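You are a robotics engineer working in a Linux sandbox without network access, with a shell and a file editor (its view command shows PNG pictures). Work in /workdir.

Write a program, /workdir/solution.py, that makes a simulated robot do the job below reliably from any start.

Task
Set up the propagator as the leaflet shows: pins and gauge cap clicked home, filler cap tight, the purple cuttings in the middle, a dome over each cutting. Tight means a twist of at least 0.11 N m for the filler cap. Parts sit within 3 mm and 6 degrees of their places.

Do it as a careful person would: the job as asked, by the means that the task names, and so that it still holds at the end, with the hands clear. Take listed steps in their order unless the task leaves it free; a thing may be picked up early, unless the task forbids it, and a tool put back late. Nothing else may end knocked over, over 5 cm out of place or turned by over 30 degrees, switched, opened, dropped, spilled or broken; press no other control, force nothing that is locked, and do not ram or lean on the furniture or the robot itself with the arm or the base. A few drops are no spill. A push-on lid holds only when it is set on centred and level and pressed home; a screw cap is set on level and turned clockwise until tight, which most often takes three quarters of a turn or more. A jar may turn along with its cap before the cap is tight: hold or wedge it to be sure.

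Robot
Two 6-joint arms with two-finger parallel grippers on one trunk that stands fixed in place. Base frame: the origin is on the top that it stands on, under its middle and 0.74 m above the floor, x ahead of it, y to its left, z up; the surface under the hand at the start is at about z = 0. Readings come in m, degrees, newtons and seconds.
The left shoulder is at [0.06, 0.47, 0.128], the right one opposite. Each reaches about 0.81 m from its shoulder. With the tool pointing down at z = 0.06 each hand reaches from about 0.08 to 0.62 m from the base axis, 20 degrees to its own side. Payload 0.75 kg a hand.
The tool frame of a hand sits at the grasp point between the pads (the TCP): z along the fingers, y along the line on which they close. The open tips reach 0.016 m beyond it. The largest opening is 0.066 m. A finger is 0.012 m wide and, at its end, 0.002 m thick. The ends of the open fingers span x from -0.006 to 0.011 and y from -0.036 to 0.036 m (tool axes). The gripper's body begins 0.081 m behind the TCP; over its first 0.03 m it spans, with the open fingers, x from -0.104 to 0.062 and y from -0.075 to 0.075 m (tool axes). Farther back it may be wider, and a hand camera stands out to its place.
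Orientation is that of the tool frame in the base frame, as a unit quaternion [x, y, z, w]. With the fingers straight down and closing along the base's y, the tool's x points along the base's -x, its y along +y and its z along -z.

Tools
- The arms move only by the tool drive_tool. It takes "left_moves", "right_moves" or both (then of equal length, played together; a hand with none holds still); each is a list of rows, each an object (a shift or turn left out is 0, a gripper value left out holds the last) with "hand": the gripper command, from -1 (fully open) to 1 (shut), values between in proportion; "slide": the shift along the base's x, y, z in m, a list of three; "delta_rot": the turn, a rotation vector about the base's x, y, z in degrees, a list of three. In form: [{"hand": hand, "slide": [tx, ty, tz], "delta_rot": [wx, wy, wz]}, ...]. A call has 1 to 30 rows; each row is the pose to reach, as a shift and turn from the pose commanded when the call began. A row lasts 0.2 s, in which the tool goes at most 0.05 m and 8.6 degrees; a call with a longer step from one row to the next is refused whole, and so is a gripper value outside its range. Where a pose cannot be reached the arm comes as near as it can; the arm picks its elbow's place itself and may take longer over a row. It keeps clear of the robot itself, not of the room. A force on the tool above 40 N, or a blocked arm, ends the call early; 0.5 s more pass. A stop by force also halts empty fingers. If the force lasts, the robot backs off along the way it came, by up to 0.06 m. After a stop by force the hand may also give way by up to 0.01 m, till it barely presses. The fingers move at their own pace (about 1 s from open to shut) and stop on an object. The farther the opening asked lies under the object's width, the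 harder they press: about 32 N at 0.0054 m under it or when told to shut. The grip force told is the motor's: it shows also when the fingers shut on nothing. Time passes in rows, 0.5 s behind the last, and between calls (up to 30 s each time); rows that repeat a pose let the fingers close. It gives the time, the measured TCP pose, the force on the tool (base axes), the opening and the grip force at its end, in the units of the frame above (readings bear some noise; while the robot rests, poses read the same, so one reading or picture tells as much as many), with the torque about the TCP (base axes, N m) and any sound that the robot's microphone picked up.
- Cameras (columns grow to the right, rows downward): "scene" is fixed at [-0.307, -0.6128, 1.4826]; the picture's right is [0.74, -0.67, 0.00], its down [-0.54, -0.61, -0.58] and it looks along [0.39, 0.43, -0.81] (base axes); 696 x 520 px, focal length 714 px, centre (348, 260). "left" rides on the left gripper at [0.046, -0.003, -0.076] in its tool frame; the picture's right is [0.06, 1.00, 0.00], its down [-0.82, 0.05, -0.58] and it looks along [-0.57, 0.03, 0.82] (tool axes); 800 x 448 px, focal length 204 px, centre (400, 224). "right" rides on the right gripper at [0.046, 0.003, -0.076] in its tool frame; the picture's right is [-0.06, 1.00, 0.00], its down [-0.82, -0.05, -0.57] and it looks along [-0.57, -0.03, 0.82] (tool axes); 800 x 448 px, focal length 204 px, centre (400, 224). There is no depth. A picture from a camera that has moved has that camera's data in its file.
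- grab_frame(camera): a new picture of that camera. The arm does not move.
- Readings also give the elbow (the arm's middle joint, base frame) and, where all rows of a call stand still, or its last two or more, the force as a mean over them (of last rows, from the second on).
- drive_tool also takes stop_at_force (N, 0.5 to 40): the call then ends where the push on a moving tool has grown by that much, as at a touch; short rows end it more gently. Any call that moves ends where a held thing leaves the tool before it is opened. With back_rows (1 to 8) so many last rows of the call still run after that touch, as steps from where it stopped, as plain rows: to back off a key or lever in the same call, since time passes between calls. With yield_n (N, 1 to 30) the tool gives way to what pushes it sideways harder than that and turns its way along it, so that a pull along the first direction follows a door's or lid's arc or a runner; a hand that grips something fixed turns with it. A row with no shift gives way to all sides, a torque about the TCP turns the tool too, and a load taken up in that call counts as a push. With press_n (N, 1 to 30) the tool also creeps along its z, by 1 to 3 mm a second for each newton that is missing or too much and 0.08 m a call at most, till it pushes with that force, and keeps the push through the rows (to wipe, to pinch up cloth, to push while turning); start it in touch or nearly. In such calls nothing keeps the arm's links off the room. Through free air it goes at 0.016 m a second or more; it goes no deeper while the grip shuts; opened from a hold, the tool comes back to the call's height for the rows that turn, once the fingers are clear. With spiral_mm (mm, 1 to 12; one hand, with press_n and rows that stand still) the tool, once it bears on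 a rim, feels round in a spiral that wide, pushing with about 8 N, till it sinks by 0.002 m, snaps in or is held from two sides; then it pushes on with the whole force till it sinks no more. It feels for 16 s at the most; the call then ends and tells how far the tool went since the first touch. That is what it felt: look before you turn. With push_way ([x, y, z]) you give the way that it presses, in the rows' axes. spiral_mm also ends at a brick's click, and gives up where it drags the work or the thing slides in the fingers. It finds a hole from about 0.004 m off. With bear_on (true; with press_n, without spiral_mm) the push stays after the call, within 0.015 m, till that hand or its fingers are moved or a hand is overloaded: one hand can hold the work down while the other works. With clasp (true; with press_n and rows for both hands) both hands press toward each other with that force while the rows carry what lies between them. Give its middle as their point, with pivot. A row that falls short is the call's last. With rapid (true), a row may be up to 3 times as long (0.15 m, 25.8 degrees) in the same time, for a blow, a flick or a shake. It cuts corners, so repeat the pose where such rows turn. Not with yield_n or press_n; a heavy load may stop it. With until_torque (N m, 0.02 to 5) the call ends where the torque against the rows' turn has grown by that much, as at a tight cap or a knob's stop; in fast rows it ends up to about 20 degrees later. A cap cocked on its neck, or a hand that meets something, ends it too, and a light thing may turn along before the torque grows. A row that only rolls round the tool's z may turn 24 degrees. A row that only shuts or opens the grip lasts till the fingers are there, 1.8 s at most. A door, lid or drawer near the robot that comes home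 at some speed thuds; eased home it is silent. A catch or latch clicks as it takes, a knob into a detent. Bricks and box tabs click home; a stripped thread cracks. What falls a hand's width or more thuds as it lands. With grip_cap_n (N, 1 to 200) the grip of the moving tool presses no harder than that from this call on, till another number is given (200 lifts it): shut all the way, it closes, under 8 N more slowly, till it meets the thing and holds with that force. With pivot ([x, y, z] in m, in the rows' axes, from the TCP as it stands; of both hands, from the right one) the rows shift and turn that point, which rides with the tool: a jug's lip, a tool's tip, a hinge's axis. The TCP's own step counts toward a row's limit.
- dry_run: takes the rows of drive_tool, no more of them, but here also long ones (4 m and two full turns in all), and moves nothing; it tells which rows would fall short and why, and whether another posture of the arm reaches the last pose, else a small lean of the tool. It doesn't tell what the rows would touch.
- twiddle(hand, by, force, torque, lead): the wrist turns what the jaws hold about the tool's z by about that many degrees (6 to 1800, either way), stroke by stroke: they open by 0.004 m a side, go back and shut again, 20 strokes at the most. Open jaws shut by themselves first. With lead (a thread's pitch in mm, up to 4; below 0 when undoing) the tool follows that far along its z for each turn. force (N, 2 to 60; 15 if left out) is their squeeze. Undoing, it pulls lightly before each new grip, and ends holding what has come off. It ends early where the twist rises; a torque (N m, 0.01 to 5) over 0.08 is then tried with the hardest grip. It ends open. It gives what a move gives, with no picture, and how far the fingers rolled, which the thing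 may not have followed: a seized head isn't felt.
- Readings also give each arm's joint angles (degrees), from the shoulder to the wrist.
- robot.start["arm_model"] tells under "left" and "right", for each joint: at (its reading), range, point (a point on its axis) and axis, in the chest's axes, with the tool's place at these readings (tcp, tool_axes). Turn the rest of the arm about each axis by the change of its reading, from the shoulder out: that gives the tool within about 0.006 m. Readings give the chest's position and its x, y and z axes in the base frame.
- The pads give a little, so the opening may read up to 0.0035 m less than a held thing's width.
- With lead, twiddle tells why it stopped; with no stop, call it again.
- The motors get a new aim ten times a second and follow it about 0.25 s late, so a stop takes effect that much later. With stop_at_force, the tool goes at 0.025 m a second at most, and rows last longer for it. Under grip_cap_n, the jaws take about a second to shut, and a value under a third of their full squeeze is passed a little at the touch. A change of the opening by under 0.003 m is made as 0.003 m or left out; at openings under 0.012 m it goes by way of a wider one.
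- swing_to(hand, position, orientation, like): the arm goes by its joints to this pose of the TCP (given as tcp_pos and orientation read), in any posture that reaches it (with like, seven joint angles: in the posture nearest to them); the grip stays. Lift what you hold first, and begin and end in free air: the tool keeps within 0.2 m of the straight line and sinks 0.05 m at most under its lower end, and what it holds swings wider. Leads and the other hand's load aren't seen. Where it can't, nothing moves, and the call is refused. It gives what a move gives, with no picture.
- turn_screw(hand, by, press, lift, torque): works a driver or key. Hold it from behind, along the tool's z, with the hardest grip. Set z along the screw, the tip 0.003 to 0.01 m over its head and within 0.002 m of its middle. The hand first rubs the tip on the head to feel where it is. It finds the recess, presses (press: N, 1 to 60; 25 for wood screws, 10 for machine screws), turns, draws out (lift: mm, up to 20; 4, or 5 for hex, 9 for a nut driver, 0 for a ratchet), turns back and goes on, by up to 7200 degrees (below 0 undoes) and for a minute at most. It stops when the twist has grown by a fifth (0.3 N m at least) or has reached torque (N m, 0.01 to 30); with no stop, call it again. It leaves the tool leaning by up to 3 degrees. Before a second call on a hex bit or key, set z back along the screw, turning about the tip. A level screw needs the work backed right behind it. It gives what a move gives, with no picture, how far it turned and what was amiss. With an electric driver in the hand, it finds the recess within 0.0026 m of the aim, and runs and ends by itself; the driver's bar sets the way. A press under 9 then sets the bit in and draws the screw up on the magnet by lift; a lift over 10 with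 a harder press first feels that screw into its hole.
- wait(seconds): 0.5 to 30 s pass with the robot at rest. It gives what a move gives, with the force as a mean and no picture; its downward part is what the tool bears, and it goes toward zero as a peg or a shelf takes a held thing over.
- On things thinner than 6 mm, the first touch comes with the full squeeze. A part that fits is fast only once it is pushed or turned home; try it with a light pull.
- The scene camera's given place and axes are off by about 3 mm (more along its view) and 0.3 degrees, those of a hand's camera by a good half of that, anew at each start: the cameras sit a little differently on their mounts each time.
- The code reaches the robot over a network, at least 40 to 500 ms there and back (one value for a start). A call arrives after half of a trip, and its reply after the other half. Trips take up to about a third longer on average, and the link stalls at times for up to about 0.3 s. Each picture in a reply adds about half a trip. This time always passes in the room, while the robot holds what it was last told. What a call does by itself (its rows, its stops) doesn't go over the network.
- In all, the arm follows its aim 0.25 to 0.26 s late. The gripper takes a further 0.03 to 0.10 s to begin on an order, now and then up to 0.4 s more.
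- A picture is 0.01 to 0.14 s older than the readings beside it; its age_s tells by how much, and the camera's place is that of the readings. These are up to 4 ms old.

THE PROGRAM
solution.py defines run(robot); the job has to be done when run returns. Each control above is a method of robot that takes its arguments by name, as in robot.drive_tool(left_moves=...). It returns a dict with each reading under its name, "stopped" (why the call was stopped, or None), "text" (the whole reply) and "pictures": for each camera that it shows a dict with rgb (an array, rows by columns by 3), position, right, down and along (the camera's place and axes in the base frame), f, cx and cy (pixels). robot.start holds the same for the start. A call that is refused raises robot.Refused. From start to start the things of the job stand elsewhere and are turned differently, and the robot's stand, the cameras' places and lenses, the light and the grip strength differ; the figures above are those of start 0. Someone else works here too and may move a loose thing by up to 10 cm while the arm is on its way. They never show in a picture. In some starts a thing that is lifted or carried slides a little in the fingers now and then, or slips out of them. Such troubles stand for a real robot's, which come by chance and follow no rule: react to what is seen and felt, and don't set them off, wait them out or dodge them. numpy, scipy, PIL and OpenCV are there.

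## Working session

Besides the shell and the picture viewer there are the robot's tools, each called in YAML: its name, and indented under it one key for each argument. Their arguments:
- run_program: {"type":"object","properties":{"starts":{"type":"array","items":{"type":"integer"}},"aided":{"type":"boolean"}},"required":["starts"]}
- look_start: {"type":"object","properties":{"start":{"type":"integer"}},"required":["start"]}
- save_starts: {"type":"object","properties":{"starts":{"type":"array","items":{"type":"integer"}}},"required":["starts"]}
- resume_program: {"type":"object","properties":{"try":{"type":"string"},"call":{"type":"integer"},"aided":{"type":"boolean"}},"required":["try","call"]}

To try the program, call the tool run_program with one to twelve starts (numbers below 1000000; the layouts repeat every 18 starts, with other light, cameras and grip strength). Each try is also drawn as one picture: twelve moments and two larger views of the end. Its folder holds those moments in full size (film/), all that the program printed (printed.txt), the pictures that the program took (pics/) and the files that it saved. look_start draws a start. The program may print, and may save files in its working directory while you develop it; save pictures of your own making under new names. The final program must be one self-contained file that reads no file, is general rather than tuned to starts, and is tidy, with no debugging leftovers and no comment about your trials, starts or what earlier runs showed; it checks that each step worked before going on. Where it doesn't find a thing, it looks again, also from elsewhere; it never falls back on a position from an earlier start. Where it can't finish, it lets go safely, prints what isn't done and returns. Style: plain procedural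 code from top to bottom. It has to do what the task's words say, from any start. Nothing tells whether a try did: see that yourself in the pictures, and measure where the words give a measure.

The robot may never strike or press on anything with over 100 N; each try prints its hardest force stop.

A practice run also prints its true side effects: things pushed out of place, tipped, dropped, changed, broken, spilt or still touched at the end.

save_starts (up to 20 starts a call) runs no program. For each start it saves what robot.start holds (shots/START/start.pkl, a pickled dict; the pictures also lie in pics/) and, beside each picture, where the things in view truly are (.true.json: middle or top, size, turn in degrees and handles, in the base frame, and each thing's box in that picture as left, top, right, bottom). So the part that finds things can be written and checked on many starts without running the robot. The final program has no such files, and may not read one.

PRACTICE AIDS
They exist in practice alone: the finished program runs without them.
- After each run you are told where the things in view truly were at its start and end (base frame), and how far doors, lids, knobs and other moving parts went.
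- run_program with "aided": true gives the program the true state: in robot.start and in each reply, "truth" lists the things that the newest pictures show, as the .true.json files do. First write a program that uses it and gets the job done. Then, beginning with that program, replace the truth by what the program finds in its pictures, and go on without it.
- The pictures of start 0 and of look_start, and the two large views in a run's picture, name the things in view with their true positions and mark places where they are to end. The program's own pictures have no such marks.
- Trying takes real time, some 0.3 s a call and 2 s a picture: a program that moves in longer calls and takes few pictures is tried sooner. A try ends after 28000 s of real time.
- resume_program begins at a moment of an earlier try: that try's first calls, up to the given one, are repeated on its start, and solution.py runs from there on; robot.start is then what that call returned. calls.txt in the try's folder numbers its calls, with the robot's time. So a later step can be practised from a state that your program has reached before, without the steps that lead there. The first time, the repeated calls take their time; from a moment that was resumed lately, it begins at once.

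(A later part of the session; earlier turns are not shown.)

```bash
cd /workdir; grep '^!!' runs/030_start36/out.txt; grep CHECK runs/030_start36/out.txt; tail -30 runs/030_start36/out.txt | cut -c1-220
```

```text
!! 237 v53 the trough has moved; trying again
!! 299 v66 the trough has moved; trying again
!! 570 v100 the tube has shifted in the fingers; trying again
!! 648 v114 the tube has shifted in the fingers; trying again
!! 775 v135 the float has shifted in the fingers; trying again
!! 894 v169 the float is not where it was; trying again
!! 920 v174 the fingers do not get down to the float; trying again
!! 946 v179 the fingers do not get down to the float; trying again
!! 971 v184 the fingers do not get down to the float; trying again
!! 998 v189 the fingers do not get down to the float; trying again
!! 1034 v195 the fingers missed the float; trying again
!! 1058 v200 the fingers do not get down to the float; trying again
!! 1298 v241 the fingers missed the pot; trying again
!! 1338 v247 the fingers missed the pot; trying again
!! 1414 v261 the pot has shifted in the fingers; trying again
!! 1447 v268 the pot has moved; trying again
!! 1478 v274 the fingers missed the pot; trying again
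!! 1517 v280 the fingers missed the pot; trying again
!! 1550 v286 the fingers missed the pot; trying again
!! 1583 v292 the fingers missed the pot; trying again
!! 1617 v298 the fingers missed the pot; trying again
!! 1650 v304 the fingers missed the pot; trying again
!! 1676 v310 the pot has moved; trying again
!! 1710 v316 the fingers missed the pot; trying again
!! 1748 v322 the fingers missed the pot; trying again
!! 1783 v328 the fingers missed the pot; trying again
!! 1819 v334 the fingers missed the pot; trying again
!! 1855 v340 the fingers missed the pot; trying again
!! 1886 v346 the fingers missed the pot; trying again
!! 1912 v352 the pot has moved; trying again
!! 1912 v352 the pot cannot be put in its place
CHECKPOINT ('deck', 0, 52) 91
CHECKPOINT ('pin', -166, -6.2) 127
CHECKPOINT ('pin', 166, -6.2) 213
CHECKPOINT ('filler cap', -134, 15.5) 416
CHECKPOINT ('tube', 134, -36.2) 536
CHECKPOINT ('float', 134, -34.2) 747
CHECKPOINT ('gauge cap', 134, 27.8) 1136
CHECKPOINT ('pot', -87, -10.2) 1245
CHECKPOINT ('pot', -29, -10.2) 1280
CHECKPOINT ('pot', 29, -10.2) 1394
CHECKPOINT end 1915
  v333 see pot [0.32, 0.97, 0.98]  [-0.4  3.3 -0.7] [-0.1  0.  -0.1]
  shut 47.1 13.8
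  shut 47.3 13.7
!! 1819 v334 the fingers missed the pot; trying again
SEARCH 1821 v335 pot {}
cpu find_parts 0.92
  after search ['pot@[104 -61  20]', 'pot@[335 254  62]', 'pot@[343 197  63]', 'pot@[ 524 -105   21]'] []
PLAN 1836 v339 pot@[ 524 -105   21] right take yaw-119 tilt14 put yaw14 tilt14 via [ 0.146  0.036 -0.   ]
  v339 see pot [0.31, 0.96, 0.96]  [-2.1  1.9 -0.4] [-0.  -0.1  0. ]
  shut 45.8 14.0
  shut 45.8 13.3
!! 1855 v340 the fingers missed the pot; trying again
SEARCH 1857 v341 pot {}
cpu find_parts 1.09
  after search ['pot@[104 -61  20]', 'pot@[335 254  62]', 'pot@[343 197  63]', 'pot@[ 523 -103   20]'] []
PLAN 1873 v345 pot@[ 523 -103   20] right take yaw105 tilt41 put yaw38 tilt42 
  v345 see pot [0.15, 0.26, 0.68]  [1.4 6.5 0. ] [-0.1 -0.  -0. ]
  v346 see pot [0.48, 0.47, 0.47]  [0.2 0.5 0. ] [-0.1 -0.  -0. ]
  shut 0.0 20.2
!! 1886 v346 the fingers missed the pot; trying again
SEARCH 1888 v347 pot {}
cpu find_parts 1.03
  after search ['pot@[104 -61  20]', 'pot@[335 254  62]', 'pot@[343 197  63]', 'pot@[ 532 -123   20]'] []
PLAN 1903 v351 pot@[ 532 -123   20] right take yaw75 tilt14 put yaw59 tilt15 via [ 0.124  0.086 -0.   ]
  v351 see pot [0.18, 0.9, 0.89]  [3.8 2.2 0. ] [-0.  0. -0.]
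  v352 see pot [0.23, 0.43, 0.46] FAIL [0. 0. 0.] [0. 0. 0.]
!! 1912 v352 the pot has moved; trying again
!! 1912 v352 the pot cannot be put in its place
CHECKPOINT end 1915
cpu 263.36
```

```bash
cd /workdir; cat src/a_*.py src/b_*.py
```

```text
"""Set up the propagator as its leaflet shows.

The hand cameras do all the seeing. One Kalman filter holds the arms' errors and the places of the
parts, and every picture refines it by matching the parts' edges. Each part is fetched with a grasp
that is clear of its neighbours, measured again in the fingers, put in its place and checked there.
"""
import cv2
import numpy as np
from scipy import ndimage
from scipy.spatial.transform import Rotation

MM = 0.001
DEG = np.pi / 180
HANDS = ('left', 'right')
UP = np.array([0.0, 0.0, 1.0])
inverse = np.linalg.inv
norm = np.linalg.norm


# ---------------------------------------------------------------- poses

def turn(vector):
    return cv2.Rodrigues(np.array(vector, float))[0]


def turn_vector(matrix):
    return Rotation.from_matrix(matrix).as_rotvec()


def pose(place=(0, 0, 0), axes=np.eye(3)):
    frame = np.eye(4)
    frame[:3, :3], frame[:3, 3] = axes, place
    return frame


def apply(frame, points):
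    return np.asarray(points) @ frame[:3, :3].T + frame[:3, 3]


def shifted(frame, offset):
    return pose(frame[:3, 3] + offset, frame[:3, :3])


def nudged(frame, twist):
    return pose(frame[:3, 3] + twist[:3], turn(twist[3:]) @ frame[:3, :3])


def twist_to(start, end):
    return np.r_[end[:3, 3] - start[:3, 3], turn_vector(end[:3, :3] @ start[:3, :3].T)]


def unit(vectors):
    return vectors / (norm(vectors, axis=-1, keepdims=True) + 1e-12)


def tool_axes(yaw, lean=0.0):
    """Fingers down, the camera looking towards yaw, the fingertips leaning that way (degrees)."""
    return turn(UP * yaw * DEG) @ turn([0, (180 - lean) * DEG, 0])


# ---------------------------------------------------------------- the arms

SHOULDER = {'left': np.array([0.06, 0.47, 0.128]), 'right': np.array([0.06, -0.47, 0.128])}
JOINT_SIGN = {'left': np.array([-1, 1, 1, -1, 1, -1]), 'right': np.ones(6)}
ELBOW_OFFSET, LINK, HAND_LENGTH = 0.05955, 0.3, 0.1997
JOINT_AXES = np.array([[0, 0, 1], [0, 1, 0], [0, 1, 0], [0, 0, 1], [0, 1, 0], [0, 0, 1]], float)
JOINT_STEPS = np.array([[0, 0, 0], [0, 0, 0], [ELBOW_OFFSET, 0, LINK], [0, 0, 0.2], [0, 0, 0.1], [0, 0, 0.1]])
JOINT_RANGE = np.array([[-170, -99, 10, -170, -100, -170], [170, 66, 172, 170, 121, 170]]) * DEG
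LINK_MASS = np.array([0, 0.79, 0.32, 0.41, 0.115, 0.65])
LINK_CENTRE = np.array([[0, 0, 0], [0.02, 0, 0.19], [0, 0, 0.105], [0, 0, 0.05], [0, 0, 0.05], [-0.0146, 0, 0.005]])
MAX_OPENING = 0.066


def chain(hand, joints):
    """The tool's pose, the joints' points and axes, and the torques that gravity puts on them."""
    place, axes, rows = SHOULDER[hand], np.eye(3), []
    for step, axis, angle, centre in zip(JOINT_STEPS, JOINT_AXES, joints, LINK_CENTRE):
        place = place + axes @ step
        axes = axes @ turn(axis * angle)
        rows.append((place, axes @ axis, place + axes @ centre))
    points, lines, centres = np.array(rows).transpose(1, 0, 2)
    mass = np.cumsum(LINK_MASS[::-1])[::-1]
    arm = np.cumsum((centres * LINK_MASS[:, None])[::-1], 0)[::-1] - points * mass[:, None]
    load = 9.81 * (lines[:, 1] * arm[:, 0] - lines[:, 0] * arm[:, 1])
    return pose(place + axes[:, 2] * (HAND_LENGTH - 0.1), axes), points, lines, load


def jacobian(points, lines, at):
    return np.vstack([np.cross(lines, at - points).T, lines.T])


def joints_for(hand, tool):
    """Joint angles (elbow up) that reach a tool pose, or None."""
    wrist = tool[:3, 3] - HAND_LENGTH * tool[:3, 2] - SHOULDER[hand]
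    span, upper = norm(wrist), np.hypot(ELBOW_OFFSET, LINK)
    if not 0.05 < span < upper + LINK - 0.002:
        return None
    base = np.arctan2(wrist[1], wrist[0])
    slope = np.arctan2(norm(wrist[:2]), wrist[2])
    shoulder = slope - np.arccos((upper ** 2 + span ** 2 - LINK ** 2) / (2 * upper * span))
    shoulder -= np.arctan2(ELBOW_OFFSET, LINK)
    forearm = slope + np.arccos((LINK ** 2 + span ** 2 - upper ** 2) / (2 * LINK * span))
    rest = (turn(UP * base) @ turn([0, forearm, 0])).T @ tool[:3, :3]
    return np.array([base, shoulder, forearm - shoulder, np.arctan2(rest[1, 2], rest[0, 2]),
                     np.arccos(np.clip(rest[2, 2], -1, 1)), np.arctan2(rest[2, 1], -rest[2, 0])])


def read_joints(hand, reply):
    """The joint angles of a reply, sharpened by its finer reading of the tool's pose."""
    joints = np.array(reply[hand + '_joint angles'])[[0, 1, 3, 4, 5, 6]] * JOINT_SIGN[hand] * DEG
    tool, points, lines, _ = chain(hand, joints)
    read = pose(reply[hand + '_tcp_pos'], Rotation.from_quat(reply[hand + '_orientation']).as_matrix())
    weight = np.array([10, 10, 10, 1, 1, 1.0])
    rows = np.vstack([jacobian(points, lines, tool[:3, 3]) * weight[:, None], 1.25 * np.eye(6)])
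    return joints + np.linalg.lstsq(rows, np.r_[twist_to(tool, read) * weight, np.zeros(6)], rcond=None)[0]


# ---------------------------------------------------------------- the parts (mm, z along their axis)

def rod(colour, z0, z1, radius, top_radius=None, x=0):
    return colour, [0, x, z0, z1, radius, radius if top_radius is None else top_radius]


def box(colour, z0, z1, half_x, half_y, x=0):
    return colour, [1, x, z0, z1, half_x, half_y]


POT_X, NECK_X, TUBE_X, PIN_X = (-87, -29, 29, 87), -134, 134, (-166, 166)
SOLIDS = {
    'trough': [box('side', 0, 59.7, 177.9, 30.9), box('white', 59.7, 60, 177.9, 30.9), box('hole', 4, 61, 155.1, 26)]
    + [rod('hole', 40, 61, 3.8, x=x) for x in PIN_X],
    'deck': [box('grey', 8, 15.8, 177.9, 29), rod('thread', 15.8, 26.7, 12, x=NECK_X), rod('hole', 7, 27.7, 9.15, x=NECK_X),
             rod('hole', 7, 16.8, 8.15, x=TUBE_X)]
    + [rod('hole', 7, 16.8, 19.25, x=x) for x in POT_X] + [rod('hole', 7, 16.8, 3.65, x=x) for x in PIN_X],
    'pin': [rod('black', 0, 3, 2, 3.4), rod('black', 3, 22, 3.4), rod('black', 22, 36.9, 8.2)],
    'filler cap': [rod('blue', 0, 16.5, 15.55)],
    'tube': [rod('green', 0, 1.5, 6.2, 7.55), rod('green', 1.5, 52, 7.55), rod('green', 52, 64, 11.25),
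             rod('green', 64, 72, 7.65), rod('hole', 2, 73, 5)],
    'float': [rod('pink', 0, 2, 3, 4.2), rod('pink', 2, 14, 4.2), rod('red', 14, 85, 4.2), rod('red', 85, 87, 4.2, 3)],
    'gauge cap': [rod('green', 48, 52.3, 10.8)],
    'pot': [rod('orange', 0, 26, 13.9, 19), rod('orange', 26, 28.8, 24.3), rod('orange', 28.8, 40, 19.3),
            rod('hole', 28, 41, 16.8)],
    'cutting': [rod('brown', 0, 16, 11, 14.25), rod('brown', 16, 49, 14.25, 14.8), rod('leaf', 58, 99, 13)],
    'dome': [rod('rim', 0, 5.9, 23.65), rod('glass', 5.9, 67, 22.9), rod('glass', 67, 75, 22.9, 20),
             rod('glass', 75, 80, 20, 12), rod('green', 82.2, 91.6, 6.75)],
}
CLEAR_SOLIDS = {'gauge cap': [rod('clear', 0, 51, 10.6)]}
# What shows of a part that stands in a rack.
RACK_HEIGHT, RACK_FLOOR = 0.029, 0.005
RACKED_SOLIDS = {'cutting': [rod('brown', 19, 49.5, 14.6, 14.7), SOLIDS['cutting'][2]],
                 'float': [rod('side', 20, 24, 4.2), rod('red', 24, 85, 4.2), SOLIDS['float'][3]]}
RINGS = {'gauge cap': [(2, 10.8), (27, 10.8), (43.5, 10.8)]}

# One finger in the tool's axes, y counted outwards from its pad: its outline for the camera, and two straight edges.
FINGER_OUTLINE = np.array([[8, 0, 15.6], [8, 2, 15.6], [21.1, 19.7, -39], [24.5, 21.5, -42.5], [26.9, 22.7, -46.1],
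                           [28.2, 23.2, -50], [28.5, 23.5, -54.4], [24.9, 24, -59.5], [20.9, 24.2, -60.9], [22, 23.5, -72],
                           [22, 24, -82], [-15, 8, -82], [-18.6, 7.6, -66.7], [-21.3, 7.6, -59.3], [-27.2, 7.6, -51.3],
                           [-0.6, 0, 14]]) * MM
FINGER_EDGES = np.array([[[-2.81, 0.39, 12], [-25.6, 6.75, -50.3]], [[8.97, 2.53, 14], [16.57, 19.32, -24]]]) * MM


def shape(solids):
    sizes = np.array([solid[1] for solid in solids], float)
    return {'colour': np.array([solid[0] for solid in solids]), 'box': sizes[:, 0] > 0, 'size': sizes[:, 1:] * MM}


SHAPE = {kind: shape(solids) for kind, solids in SOLIDS.items()}
CLEAR_SHAPE = {kind: shape(solids) for kind, solids in CLEAR_SOLIDS.items()}
RACKED_SHAPE = {kind: shape(solids) for kind, solids in RACKED_SOLIDS.items()}
HEIGHT = {kind: body['size'][body['colour'] != 'hole', 2].max() for kind, body in SHAPE.items()}
RADIUS = {kind: body['size'][:, 3:].max() for kind, body in SHAPE.items()}


def cast(body, eye, rays):
    """Where unit rays from the eye first meet a body: the distance and the colour there."""
    x, z0, z1, a, b = body['size'].T
    dx, dy, dz = np.where(abs(rays) < 1e-9, 1e-9, rays).T[:, :, None]
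    ox, oy, oz = eye[0] - x, eye[1], eye[2]
    slabs = [np.sort([(low - o) / d, (high - o) / d], 0)
             for low, high, o, d in ((z0, z1, oz, dz), (-a, a, ox, dx), (-b, b, oy, dy))]
    taper = (b - a) / (z1 - z0)
    radius = a + taper * (oz - z0)
    square = dx ** 2 + dy ** 2 - (taper * dz) ** 2
    half = ox * dx + oy * dy - radius * taper * dz
    gap = half ** 2 - square * (ox ** 2 + oy ** 2 - radius ** 2)
    root = np.sqrt(np.maximum(gap, 0))
    first, second = (-half - root) / square, (-half + root) / square
    first = np.where((square < 0) & (taper * dz < 0), -np.inf, first)
    second = np.where((square < 0) & (taper * dz > 0), np.inf, second)
    enter = np.maximum(slabs[0][0], np.where(body['box'], np.maximum(slabs[1][0], slabs[2][0]), first))
    leave = np.minimum(slabs[0][1], np.where(body['box'], np.minimum(slabs[1][1], slabs[2][1]), second))
    hole = body['colour'] == 'hole'
    depth = np.where(hole, leave, enter) + 1e-6
    within = (enter[:, None] < depth[:, :, None]) & (depth[:, :, None] < leave[:, None])
    depth = np.where((enter < leave) & (depth > 0) & within[:, :, ~hole].any(2) & ~within[:, :, hole].any(2), depth, 9.0)
    rows, nearest = np.arange(len(rays)), depth.argmin(1)
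    depth = depth[rows, nearest]
    return depth, np.where(depth < 9, body['colour'][within[rows, nearest].argmax(1)], '')


def contains(body, points):
    x, z0, z1, a, b = body['size'].T
    px, py, pz = points[..., 0:1] - x, points[..., 1:2], points[..., 2:3]
    round_ = np.hypot(px, py) <= a + (b - a) * (pz - z0) / (z1 - z0)
    within = (pz >= z0) & (pz <= z1) & np.where(body['box'], (abs(px) <= a) & (abs(py) <= b), round_)
    hole = body['colour'] == 'hole'
    return within[..., ~hole].any(-1) & ~within[..., hole].any(-1)


def segment(start, end, step):
    """Points and tangents along a straight line."""
    start, end = np.array(start), np.array(end)
    count = int(norm(end - start) / step + 0.5)
    along = (np.arange(count)[:, None] + 0.5) / max(count, 1)
    return np.hstack([start + along * (end - start), np.tile(unit(end - start), (count, 1))])


def circle(x, z, radius, step):
    angle = np.linspace(0, 2 * np.pi, max(8, int(2 * np.pi * radius / step)), endpoint=False)
    cos, sin = np.cos(angle), np.sin(angle)
    return np.column_stack([x + radius * cos, radius * sin, z + 0 * cos, -sin, cos, 0 * cos])


def contours(body, eye, step):
    """Points and tangents on every line of a body that may show as an edge from the eye."""
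    lines = []
    for colour, is_box, (x, z0, z1, a, b) in zip(body['colour'], body['box'], body['size']):
        if colour in ('leaf', 'thread', 'glass'):
            continue
        if colour == 'hole':
            z0, z1 = (z0 + MM, z1 - MM) if a == b or is_box else (z0, z1)
        if is_box:
            cut = 0 if colour == 'hole' else 9 * MM
            for z in (z0, z1) if z1 - z0 > MM else (z1,):
                for side in (-1, 1):
                    lines.append(segment([x - a + cut, side * b, z], [x + a - cut, side * b, z], 2 * step))
                    lines.append(segment([x + side * a, cut - b, z], [x + side * a, b - cut, z], step))
            continue
        lines += [circle(x, z0, a, step), circle(x, z1, b, step)]
        ratio = (a + (b - a) * (eye[2] - z0) / (z1 - z0)) / np.hypot(eye[0] - x, eye[1])
        if colour != 'hole' and abs(ratio) < 1:
            for angle in np.arctan2(eye[1], eye[0] - x) + np.array([-1, 1]) * np.arccos(ratio):
                out = np.array([np.cos(angle), np.sin(angle), 0])
                lines.append(segment(a * out + [x, 0, z0], b * out + [x, 0, z1], step))
    return np.vstack(lines)


# ---------------------------------------------------------------- what is believed about arms and parts

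world = {}
ARM_SIGMA = np.r_[np.array([1, 1, 1, 1.5, 2, 2]) * DEG, np.array([0, 0.1, 0.15, 0.3, 0.4, 0]) * DEG,
                  [1.5 * MM] * 3, [0.2 * DEG] * 3, [0.3 * MM] * 3, [0.08 * DEG] * 3]
OFFSET, FLEX, MOUNT, SLOP = (np.arange(6) + 6 * k for k in range(4))


def add_unknowns(sigma):
    old = len(world['mean'])
    world['mean'] = np.r_[world['mean'], np.zeros(len(sigma))]
    world['cov'] = np.pad(world['cov'], (0, len(sigma))) + np.diag(np.r_[np.zeros(old), np.square(sigma)])
    return np.arange(old, old + len(sigma))


def loosen(slots, sigma, keep=1.0):
    """Add doubt to some unknowns (a value for each, or a column for each way in which they may be off together),
    keeping only a share of what was known about them."""
    ways = np.diag(sigma) if np.ndim(sigma) == 1 else sigma
    world['mean'][slots] *= keep
    world['cov'][slots] *= keep
    world['cov'][:, slots] *= keep
    world['cov'][np.ix_(slots, slots)] += ways @ ways.T


def doubt(across, up, tilt, yaw):
    return np.array([across * MM, across * MM, up * MM, tilt * DEG, tilt * DEG, yaw * DEG])


def arm_values(hand, which):
    return world['mean'][world['slots'][hand][which]]


def joint_error(hand, joints):
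    return arm_values(hand, OFFSET) + arm_values(hand, FLEX) * chain(hand, joints)[3]


def true_tool(hand, joints):
    return nudged(chain(hand, joints + joint_error(hand, joints))[0], arm_values(hand, SLOP))


def tool_pose(hand):
    return true_tool(hand, read_joints(hand, world['reply']))


def camera_pose(view):
    return true_tool(view['hand'], view['joints']) @ nudged(view['mount'], arm_values(view['hand'], MOUNT))


def new_part(kind, frame, sigma):
    return {'kind': kind, 'frame': frame, 'hand': None, 'slots': add_unknowns(sigma), 'done': False}


def set_part(part, frame, sigma, hand=None):
    """Start the part's estimate afresh: in the base frame or, when held, in that hand's frame."""
    part.update(frame=frame, hand=hand)
    loosen(part['slots'], sigma, keep=0.0)


def own_pose(part):
    return nudged(part['frame'], world['mean'][part['slots']])


def part_pose(part):
    return tool_pose(part['hand']) @ own_pose(part) if part['hand'] else own_pose(part)


def middle(part):
    return apply(part_pose(part), UP * HEIGHT[part['kind']] / 2)


def coupling(view, origin, part=None, held=False):
    """How the unknowns shift and turn a thing at the origin against the camera."""
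    hand, joints = view['hand'], view['joints']
    slots, matrix = world['slots'][hand], np.zeros((6, len(world['mean'])))
    tool, points, lines, load = chain(hand, joints + joint_error(hand, joints))
    axes = np.kron(np.eye(2), tool[:3, :3])

    def about(point):
        return np.hstack([np.eye(6)[:, :3], jacobian(point, np.eye(3), origin)])

    matrix[:, slots[MOUNT]] = -about(camera_pose(view)[:3, 3]) @ axes
< truncated lines 330-372 >
...nd, reply)
    left, _, right = np.linalg.svd(np.array([picture['right'], picture['down'], picture['along']]).T)
    view = {'hand': hand, 'joints': joints, 'opening': reply[hand + '_width'], 'rgb': picture['rgb'],
            'f': picture['f'], 'centre': np.array([picture['cx'], picture['cy']]) - 0.5,
            'mount': inverse(chain(hand, joints)[0]) @ pose(picture['position'], left @ right)}
    mask_fingers(view)
    spots = np.dstack(np.meshgrid(np.arange(0.0, 0.56, 0.008), np.arange(-0.4, 0.56, 0.008), [0.0]))
    pixels = project(view, camera_pose(view), spots)[0]
    colours = sample(view['rgb'], pixels)[sample(view['free'], pixels) > 0].astype(float)
    if len(colours) < 50:
        colours = view['rgb'][view['free'] > 0].astype(float)
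    level = colours.min(1)
    view['white'] = np.median(colours[level >= 0.75 * np.percentile(level, 92)], 0).astype(np.float32)
    return view


def ramp(value, zero, one):
    return np.clip((value - zero) / (one - zero), 0, 1)


def likeness(view, colour):
    """An image that is near 1 where the picture has this colour; the newest view's images are kept."""
    cache = world['cache']
    if cache.get('view') is not view:
        cache.clear()
        balanced = cv2.GaussianBlur(view['rgb'].astype(np.float32), (0, 0), 0.7) / view['white']
        cache.update(view=view, balanced=balanced, logs=np.log(balanced + 0.04))
    if colour not in cache:
        logs = cache['logs']
        red, blue, light = logs[..., 0] - logs[..., 1], logs[..., 2] - logs[..., 1], logs.mean(2)
        cache[colour] = view['free'] * {
            'white': lambda: light / 0.15,
            'grey': lambda: ramp(light, -0.3, -0.55) * ramp(light, -1.7, -1.3) * ramp(red, 0.1, 0.0) * ramp(blue, -0.05, 0.05),
            'black': lambda: ramp(light, -0.6, -1.0) * ramp(abs(red), 0.3, 0.15) * ramp(abs(blue), 0.4, 0.25),
            'blue': lambda: ramp(blue, 0.2, 0.45) * ramp(red, -0.1, -0.3),
            'green': lambda: ramp(red, -0.2, -0.5) * ramp(blue, 0.05, -0.1) * ramp(blue - red, -0.4, -0.15),
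            'ring': lambda: (-red - 0.5 * light) / 0.3,
            'rim': lambda: -(red + blue) / 0.4,
            'clear': lambda: ramp(red, -0.03, -0.12) * ramp(blue, 0.05, -0.02),
            'glass': lambda: likeness(view, 'clear'),
            'red': lambda: ramp(red + blue, 0.3, 0.8) * ramp(blue, 0.15, 0.0),
            'pink': lambda: ramp(red, 0.05, 0.35),
            'orange': lambda: ramp(red, 0.3, 0.55) * ramp(blue, 0.1, -0.1) * ramp(red, 1.2, 1.0),
            'brown': lambda: ramp(light, -0.75, -1.5) * ramp(red, -0.05, 0.05) * ramp(red, 0.55, 0.38) * ramp(blue, 0.3, 0.15),
            'purple': lambda: ramp(red, 0.2, 0.45) * ramp(blue, 0.2, 0.45),
            'lime': lambda: ramp(red, -0.03, -0.15) * ramp(red - blue, 0.15, 0.5),
            'leaf': lambda: likeness(view, 'purple') + likeness(view, 'lime'),
            'table': lambda: ramp(light, -0.6, -0.35) * ramp(abs(red), 0.16, 0.08) * ramp(abs(blue), 0.22, 0.12),
        }[colour]().astype(np.float32)
    return cache[colour]


# ---------------------------------------------------------------- matching edges

def pose_in_view(part, view):
    """The part's pose when the picture was taken; a cutting's soft plug is squashed by the fingers."""
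    if not part['hand']:
        return own_pose(part)
    squash = np.clip(view['opening'] / RADIUS['cutting'] / 2, 0.7, 1) if part['kind'] == 'cutting' else 1
    return true_tool(view['hand'], view['joints']) @ np.diag([1, squash, 1, 1]) @ own_pose(part)


def in_rack(kind, frame):
    return kind in RACKED_SHAPE and frame[2, 2] > 0.9 and abs(frame[2, 3] - RACK_FLOOR) < RACK_FLOOR / 2


def visible_lines(body, opaque, eye, pixel):
    """A body's edges as seen from the eye: points, directions out of the part, and the colour inside."""
    lines = contours(body, eye, 3 * pixel)
    points, reach = lines[:, :3], norm(lines[:, :3] - eye, axis=1)
    across = unit(np.cross(points - eye, lines[:, 3:]))
    offsets = np.array([-1.8 * pixel, -0.05 * MM, 0.05 * MM, 1.8 * pixel])
    rays = unit(points + offsets[:, None, None] * across - eye).reshape(-1, 3)
    depth, colour = (values.reshape(4, -1) for values in cast(body, eye, rays))
    ahead = depth[1:3] - reach
    seen = (ahead.min(0) > -3 * MM) & (ahead.max(0) > -0.3 * MM) & (abs(ahead).min(0) < 3 * MM)
    seen &= (abs(ahead.sum(0)) > 0.04 * MM) & (colour[0] == colour[1]) & (colour[2] == colour[3])
    if body is not opaque:
        seen &= (colour[1] != colour[2]) & (cast(opaque, eye, unit(points - eye))[0] > reach)
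    flip = (abs(ahead[1]) < abs(ahead[0])) & (colour[1] != 'white') | (colour[2] == 'white')
    inside = np.where((colour[1] == colour[2]) | (colour[1:3] == 'thread').any(0), '', np.where(flip, colour[2], colour[1]))
    seen &= ~np.isin(inside, ('side', 'leaf', 'thread', 'glass'))
    return points[seen], np.where(flip[:, None], -across, across)[seen], lines[seen, 3:], inside[seen]


def unhidden_lines(part, frame, view):
    """The edges that this view should show of a part at this pose. Leaves may hide a cutting's plug."""
    kind, camera = part['kind'], camera_pose(view)
    eye = apply(inverse(frame), camera[:3, 3])
    pixel = norm(eye - UP * HEIGHT[kind] / 2) / view['f']
    opaque = (RACKED_SHAPE if in_rack(kind, frame) else SHAPE)[kind]
    found = [visible_lines(body, opaque, eye, pixel) for body in (opaque, CLEAR_SHAPE.get(kind)) if body]
    for z, radius in RINGS.get(kind, ()):
        line = circle(0, z * MM, radius * MM, 3 * pixel)
        rays = unit(line[:, :3] - eye)
        line = line[((rays * line[:, :3])[:, :2].sum(1) < 0) & (cast(SHAPE[kind], eye, rays)[0] == 9)]
        found.append((line[:, :3], unit(np.cross(line[:, :3] - eye, line[:, 3:])), line[:, 3:], ['ring'] * len(line)))
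    points, across, tangents, inside = (np.concatenate(column) for column in zip(*found))
    points = apply(frame, points)
    seen = np.ones(len(points), bool)
    if kind == 'cutting':
        seen = sample(likeness(view, 'leaf'), project(view, camera, points)[0]) < 0.4
    reach, rays = norm(points - camera[:3, 3], axis=1), unit(points - camera[:3, 3])
    for other in world['parts']:
        if other is not part and other['hand'] in (None, view['hand']) and len(points):
            back = inverse(pose_in_view(other, view))
            eye, local = apply(back, camera[:3, 3]), rays @ back[:3, :3].T
            near = norm(np.cross(local, eye), axis=1) < np.hypot(HEIGHT[other['kind']], RADIUS[other['kind']])
            if near.any():
                seen[near] &= cast(SHAPE[other['kind']], eye, local[near])[0] > reach[near] - 1.5 * MM
    return points[seen], across[seen] @ frame[:3, :3].T, tangents[seen] @ frame[:3, :3].T, inside[seen]


def seat(site):
    return pose([site[1] * MM, 0, site[2] * MM])


def part_edges(part, view):
    """The part's edges in a view. Those of the pots and the tube in the deck count as the deck's own."""
    frame = pose_in_view(part, view)
    found = [unhidden_lines(part, frame, view)]
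    for other in world['parts']:
        if part['kind'] == 'deck' and other['done'] and other['kind'] in ('pot', 'tube'):
            found.append([column[::2] for column in unhidden_lines(other, frame @ seat(other['site']), view)])
    return in_picture(view, frame[:3, 3], *(np.concatenate(column) for column in zip(*found)))


def finger_edges(view):
    tool = true_tool(view['hand'], view['joints'])
    lines = np.vstack([segment(*apply(tool, on_finger(edge, side, view['opening'])), 1.5 * MM)
                       for edge in FINGER_EDGES for side in (-1, 1)])
    across = unit(np.cross(lines[:, :3] - camera_pose(view)[:3, 3], lines[:, 3:]))
    return in_picture(dict(view, free=np.ones_like(view['free'])), tool[:3, 3], lines[:, :3], across, lines[:, 3:],
                      np.full(len(lines), ''))


def in_picture(view, origin, points, across, tangents, inside):
    """Edges as pixels and normals, with how they move for a shift and turn about the origin."""
    camera = camera_pose(view)
    pixels, depth = project(view, camera, points)
    keep = (depth > 0.01) & (sample(view['free'], pixels) > 0)
    pixels, depth, points = pixels[keep], depth[keep], points[keep]
    slope = view['f'] * camera[:3, :2].T - (pixels - view['centre'])[:, :, None] * camera[:3, 2]
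    slope /= depth[:, None, None]
    normals = unit(np.einsum('nij,nj->ni', slope, tangents[keep]))[:, ::-1] * [1, -1]
    normals *= np.sign(np.einsum('ni,nij,nj->n', normals, slope, across[keep]))[:, None]
    motion = np.concatenate([slope, np.cross((points - origin)[:, None], slope)], 2)
    return {'pixels': pixels, 'normals': normals, 'motion': motion, 'inside': inside[keep], 'points': points}


def importance(edges):
    """Weights that let the few edge points at the ends of a slim part count like the many along its sides."""
    if 'grey' in edges['inside'] or 'white' in edges['inside']:
        weights = np.ones(len(edges['inside']))
    else:
        weights = np.exp(6 * (edges['normals'] @ edges['normals'].T - 1)).sum(1) ** -0.8
    return weights / weights.mean()


def contrast(view, edges, pixels, blur=0.0):
    """For outline points at these pixels: how much more the inside has the part's colour than the outside."""
    values = np.zeros(pixels.shape[:-1])
    for colour in set(edges['inside']) - {''}:
        which, image = edges['inside'] == colour, likeness(view, colour)
        if blur > 0.7:
            image = cv2.GaussianBlur(image, (0, 0), blur)
        out, at = edges['normals'][which] * max(1.5, blur), pixels[..., which, :]
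        if colour == 'ring':
            value = sample(image, at) - (sample(image, at - 1.3 * out) + sample(image, at + 1.3 * out)) / 2
        else:
            value = sample(image, at - out) - sample(image, at + out)
        values[..., which] = value
    return values


def rough_match(view, edges, spread):
    """The shift and turn, within about the given covariance, that lays the outline on the part's colour."""
    random, best, weight = np.random.default_rng(0), np.zeros(6), inverse(spread + 1e-12 * np.eye(6))
    edges = {key: values[::len(values) // 150 + 1] for key, values in edges.items()}
    spread, counts = 2 * spread, importance(edges)
    for _ in range(7):
        wander = np.sqrt(np.einsum('nij,jk,nik->n', edges['motion'], spread, edges['motion']).mean())
        if wander < 0.8:
            break
        tries = best + random.normal(size=(500, 6)) @ np.linalg.cholesky(spread + 1e-14 * np.eye(6)).T
        pixels = edges['pixels'] + np.einsum('nij,kj->kni', edges['motion'], tries)
        score = np.clip(contrast(view, edges, pixels, min(wander / 4, 6)), -1, 1) @ counts
        score *= np.exp(-0.01 * np.einsum('ki,ij,kj->k', tries, weight, tries))
        elite = tries[np.argsort(-score)[:25]]
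        best, spread = elite[:10].mean(0), np.cov(elite.T) + 0.05 * spread
    return best


def edge_offsets(view, edges, reach):
    """How far along its normal each edge point finds an edge in the picture, and how clear that is."""
    steps = np.arange(-reach - 1, reach + 1.01, 0.5)
    pixels = edges['pixels'] + steps[:, None, None] * edges['normals']
    likeness(view, 'table')
    image = world['cache']['balanced']
    half = 0.7 * edges['normals']
    strength = norm(sample(image, pixels + half) - sample(image, pixels - half), axis=2)
    coloured = contrast(view, edges, pixels)
    strength = np.where(edges['inside'] == 'ring', np.maximum(0.3 * coloured, 0), strength)
    fits = np.maximum(ramp(coloured, 0.0, 0.3), (edges['inside'] == '') + 0.7 * np.isin(edges['inside'], ('grey', 'black', 'clear')))
    before, peak, after = strength[:-2], strength[1:-1], strength[2:]
    level = np.clip(sample(image, edges['pixels']).mean(1) / 0.5, 0.5, 1)
    clear = ((peak >= before) & (peak > after)) * ramp(peak / level, 0.025, 0.08) * fits[1:-1]
    index = (clear * np.sqrt(peak) * np.exp(-(steps[1:-1, None] / reach) ** 2)).argmax(0), np.arange(peak.shape[1])
    bend = np.minimum(before[index] - 2 * peak[index] + after[index], -1e-6)
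    return steps[1:-1][index[0]] + 0.25 * np.clip((before[index] - after[index]) / bend, -1, 1), clear[index]


def match(view, part=None, reaches=(3, 2, 1.5, 1.5), least=0.0, rough=True):
    """Fit a part (or else the fingers) to the view. Returns the share of its outline that was found,
    or None if too little of it is in view; the belief is changed only if that share reaches least."""
    prior, cov = world['mean'].copy(), world['cov']

    def linearise():
        frame = pose_in_view(part, view) if part else true_tool(view['hand'], view['joints'])
        edges = part_edges(part, view) if part else finger_edges(view)
        return edges, coupling(view, frame[:3, 3], part, held=not part or bool(part['hand']))

    edges, link = linearise()
    if len(edges['pixels']) < 12:
        return None
    spread = link @ cov @ link.T
    if part and rough:
        world['mean'] = prior + cov @ link.T @ np.linalg.solve(spread, rough_match(view, edges, spread))
    for reach in reaches:
        edges, link = linearise()
        if len(edges['pixels']) < 12:
            world['mean'] = prior
            return None
        (offsets, clear), counts = edge_offsets(view, edges, reach), importance(edges)
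        rows = np.einsum('ni,nij->nj', edges['normals'], edges['motion'])
        spread, so_far, step = link @ cov @ link.T, link @ (world['mean'] - prior), np.zeros(6)
        for scale in (reach, reach / 2, reach / 3):
            weights = counts * clear / (1 + ((offsets - rows @ step) / scale) ** 2) ** 2
            weights *= 1 / 0.3 ** 2 / (1 + weights.sum() / 30)
            info = rows.T @ (rows * weights[:, None])
            gain = inverse(info @ spread + np.eye(6))
            pull = gain @ (rows.T @ (weights * offsets) + info @ so_far)
            step = spread @ pull - so_far
        world['mean'] = prior + cov @ link.T @ pull
    counts *= np.where(np.isin(edges['inside'], ('', 'clear')), 0.25, 1.0)
    share = counts @ (clear * (abs(offsets - rows @ step) < 1)) / max(counts.sum(), 8)
    if share < least:
        world['mean'] = prior
    else:
        cov = cov - cov @ link.T @ gain @ info @ link @ cov
        world['cov'] = (cov + cov.T) / 2
    return share


def begin_view(view):
    """The arm's unmodelled error fades with the way it has gone since its last picture."""
    hand = view['hand']
    keep = np.exp(-norm(view['joints'] - world['seen from'].get(hand, 9)) / 0.3)
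    loosen(world['slots'][hand][SLOP], ARM_SIGMA[SLOP] * np.sqrt(1 - keep ** 2), keep)
    world['seen from'][hand] = view['joints']


def reset_world():
    world.clear()
    world.update(mean=np.zeros(0), cov=np.zeros((0, 0)), parts=[], cache={}, arms={}, tried=[], snapped=False)
    world.update({'seen from': {}, 'open view': {}, 'base lost': False})
    world['slots'] = {hand: add_unknowns(ARM_SIGMA) for hand in HANDS}
```

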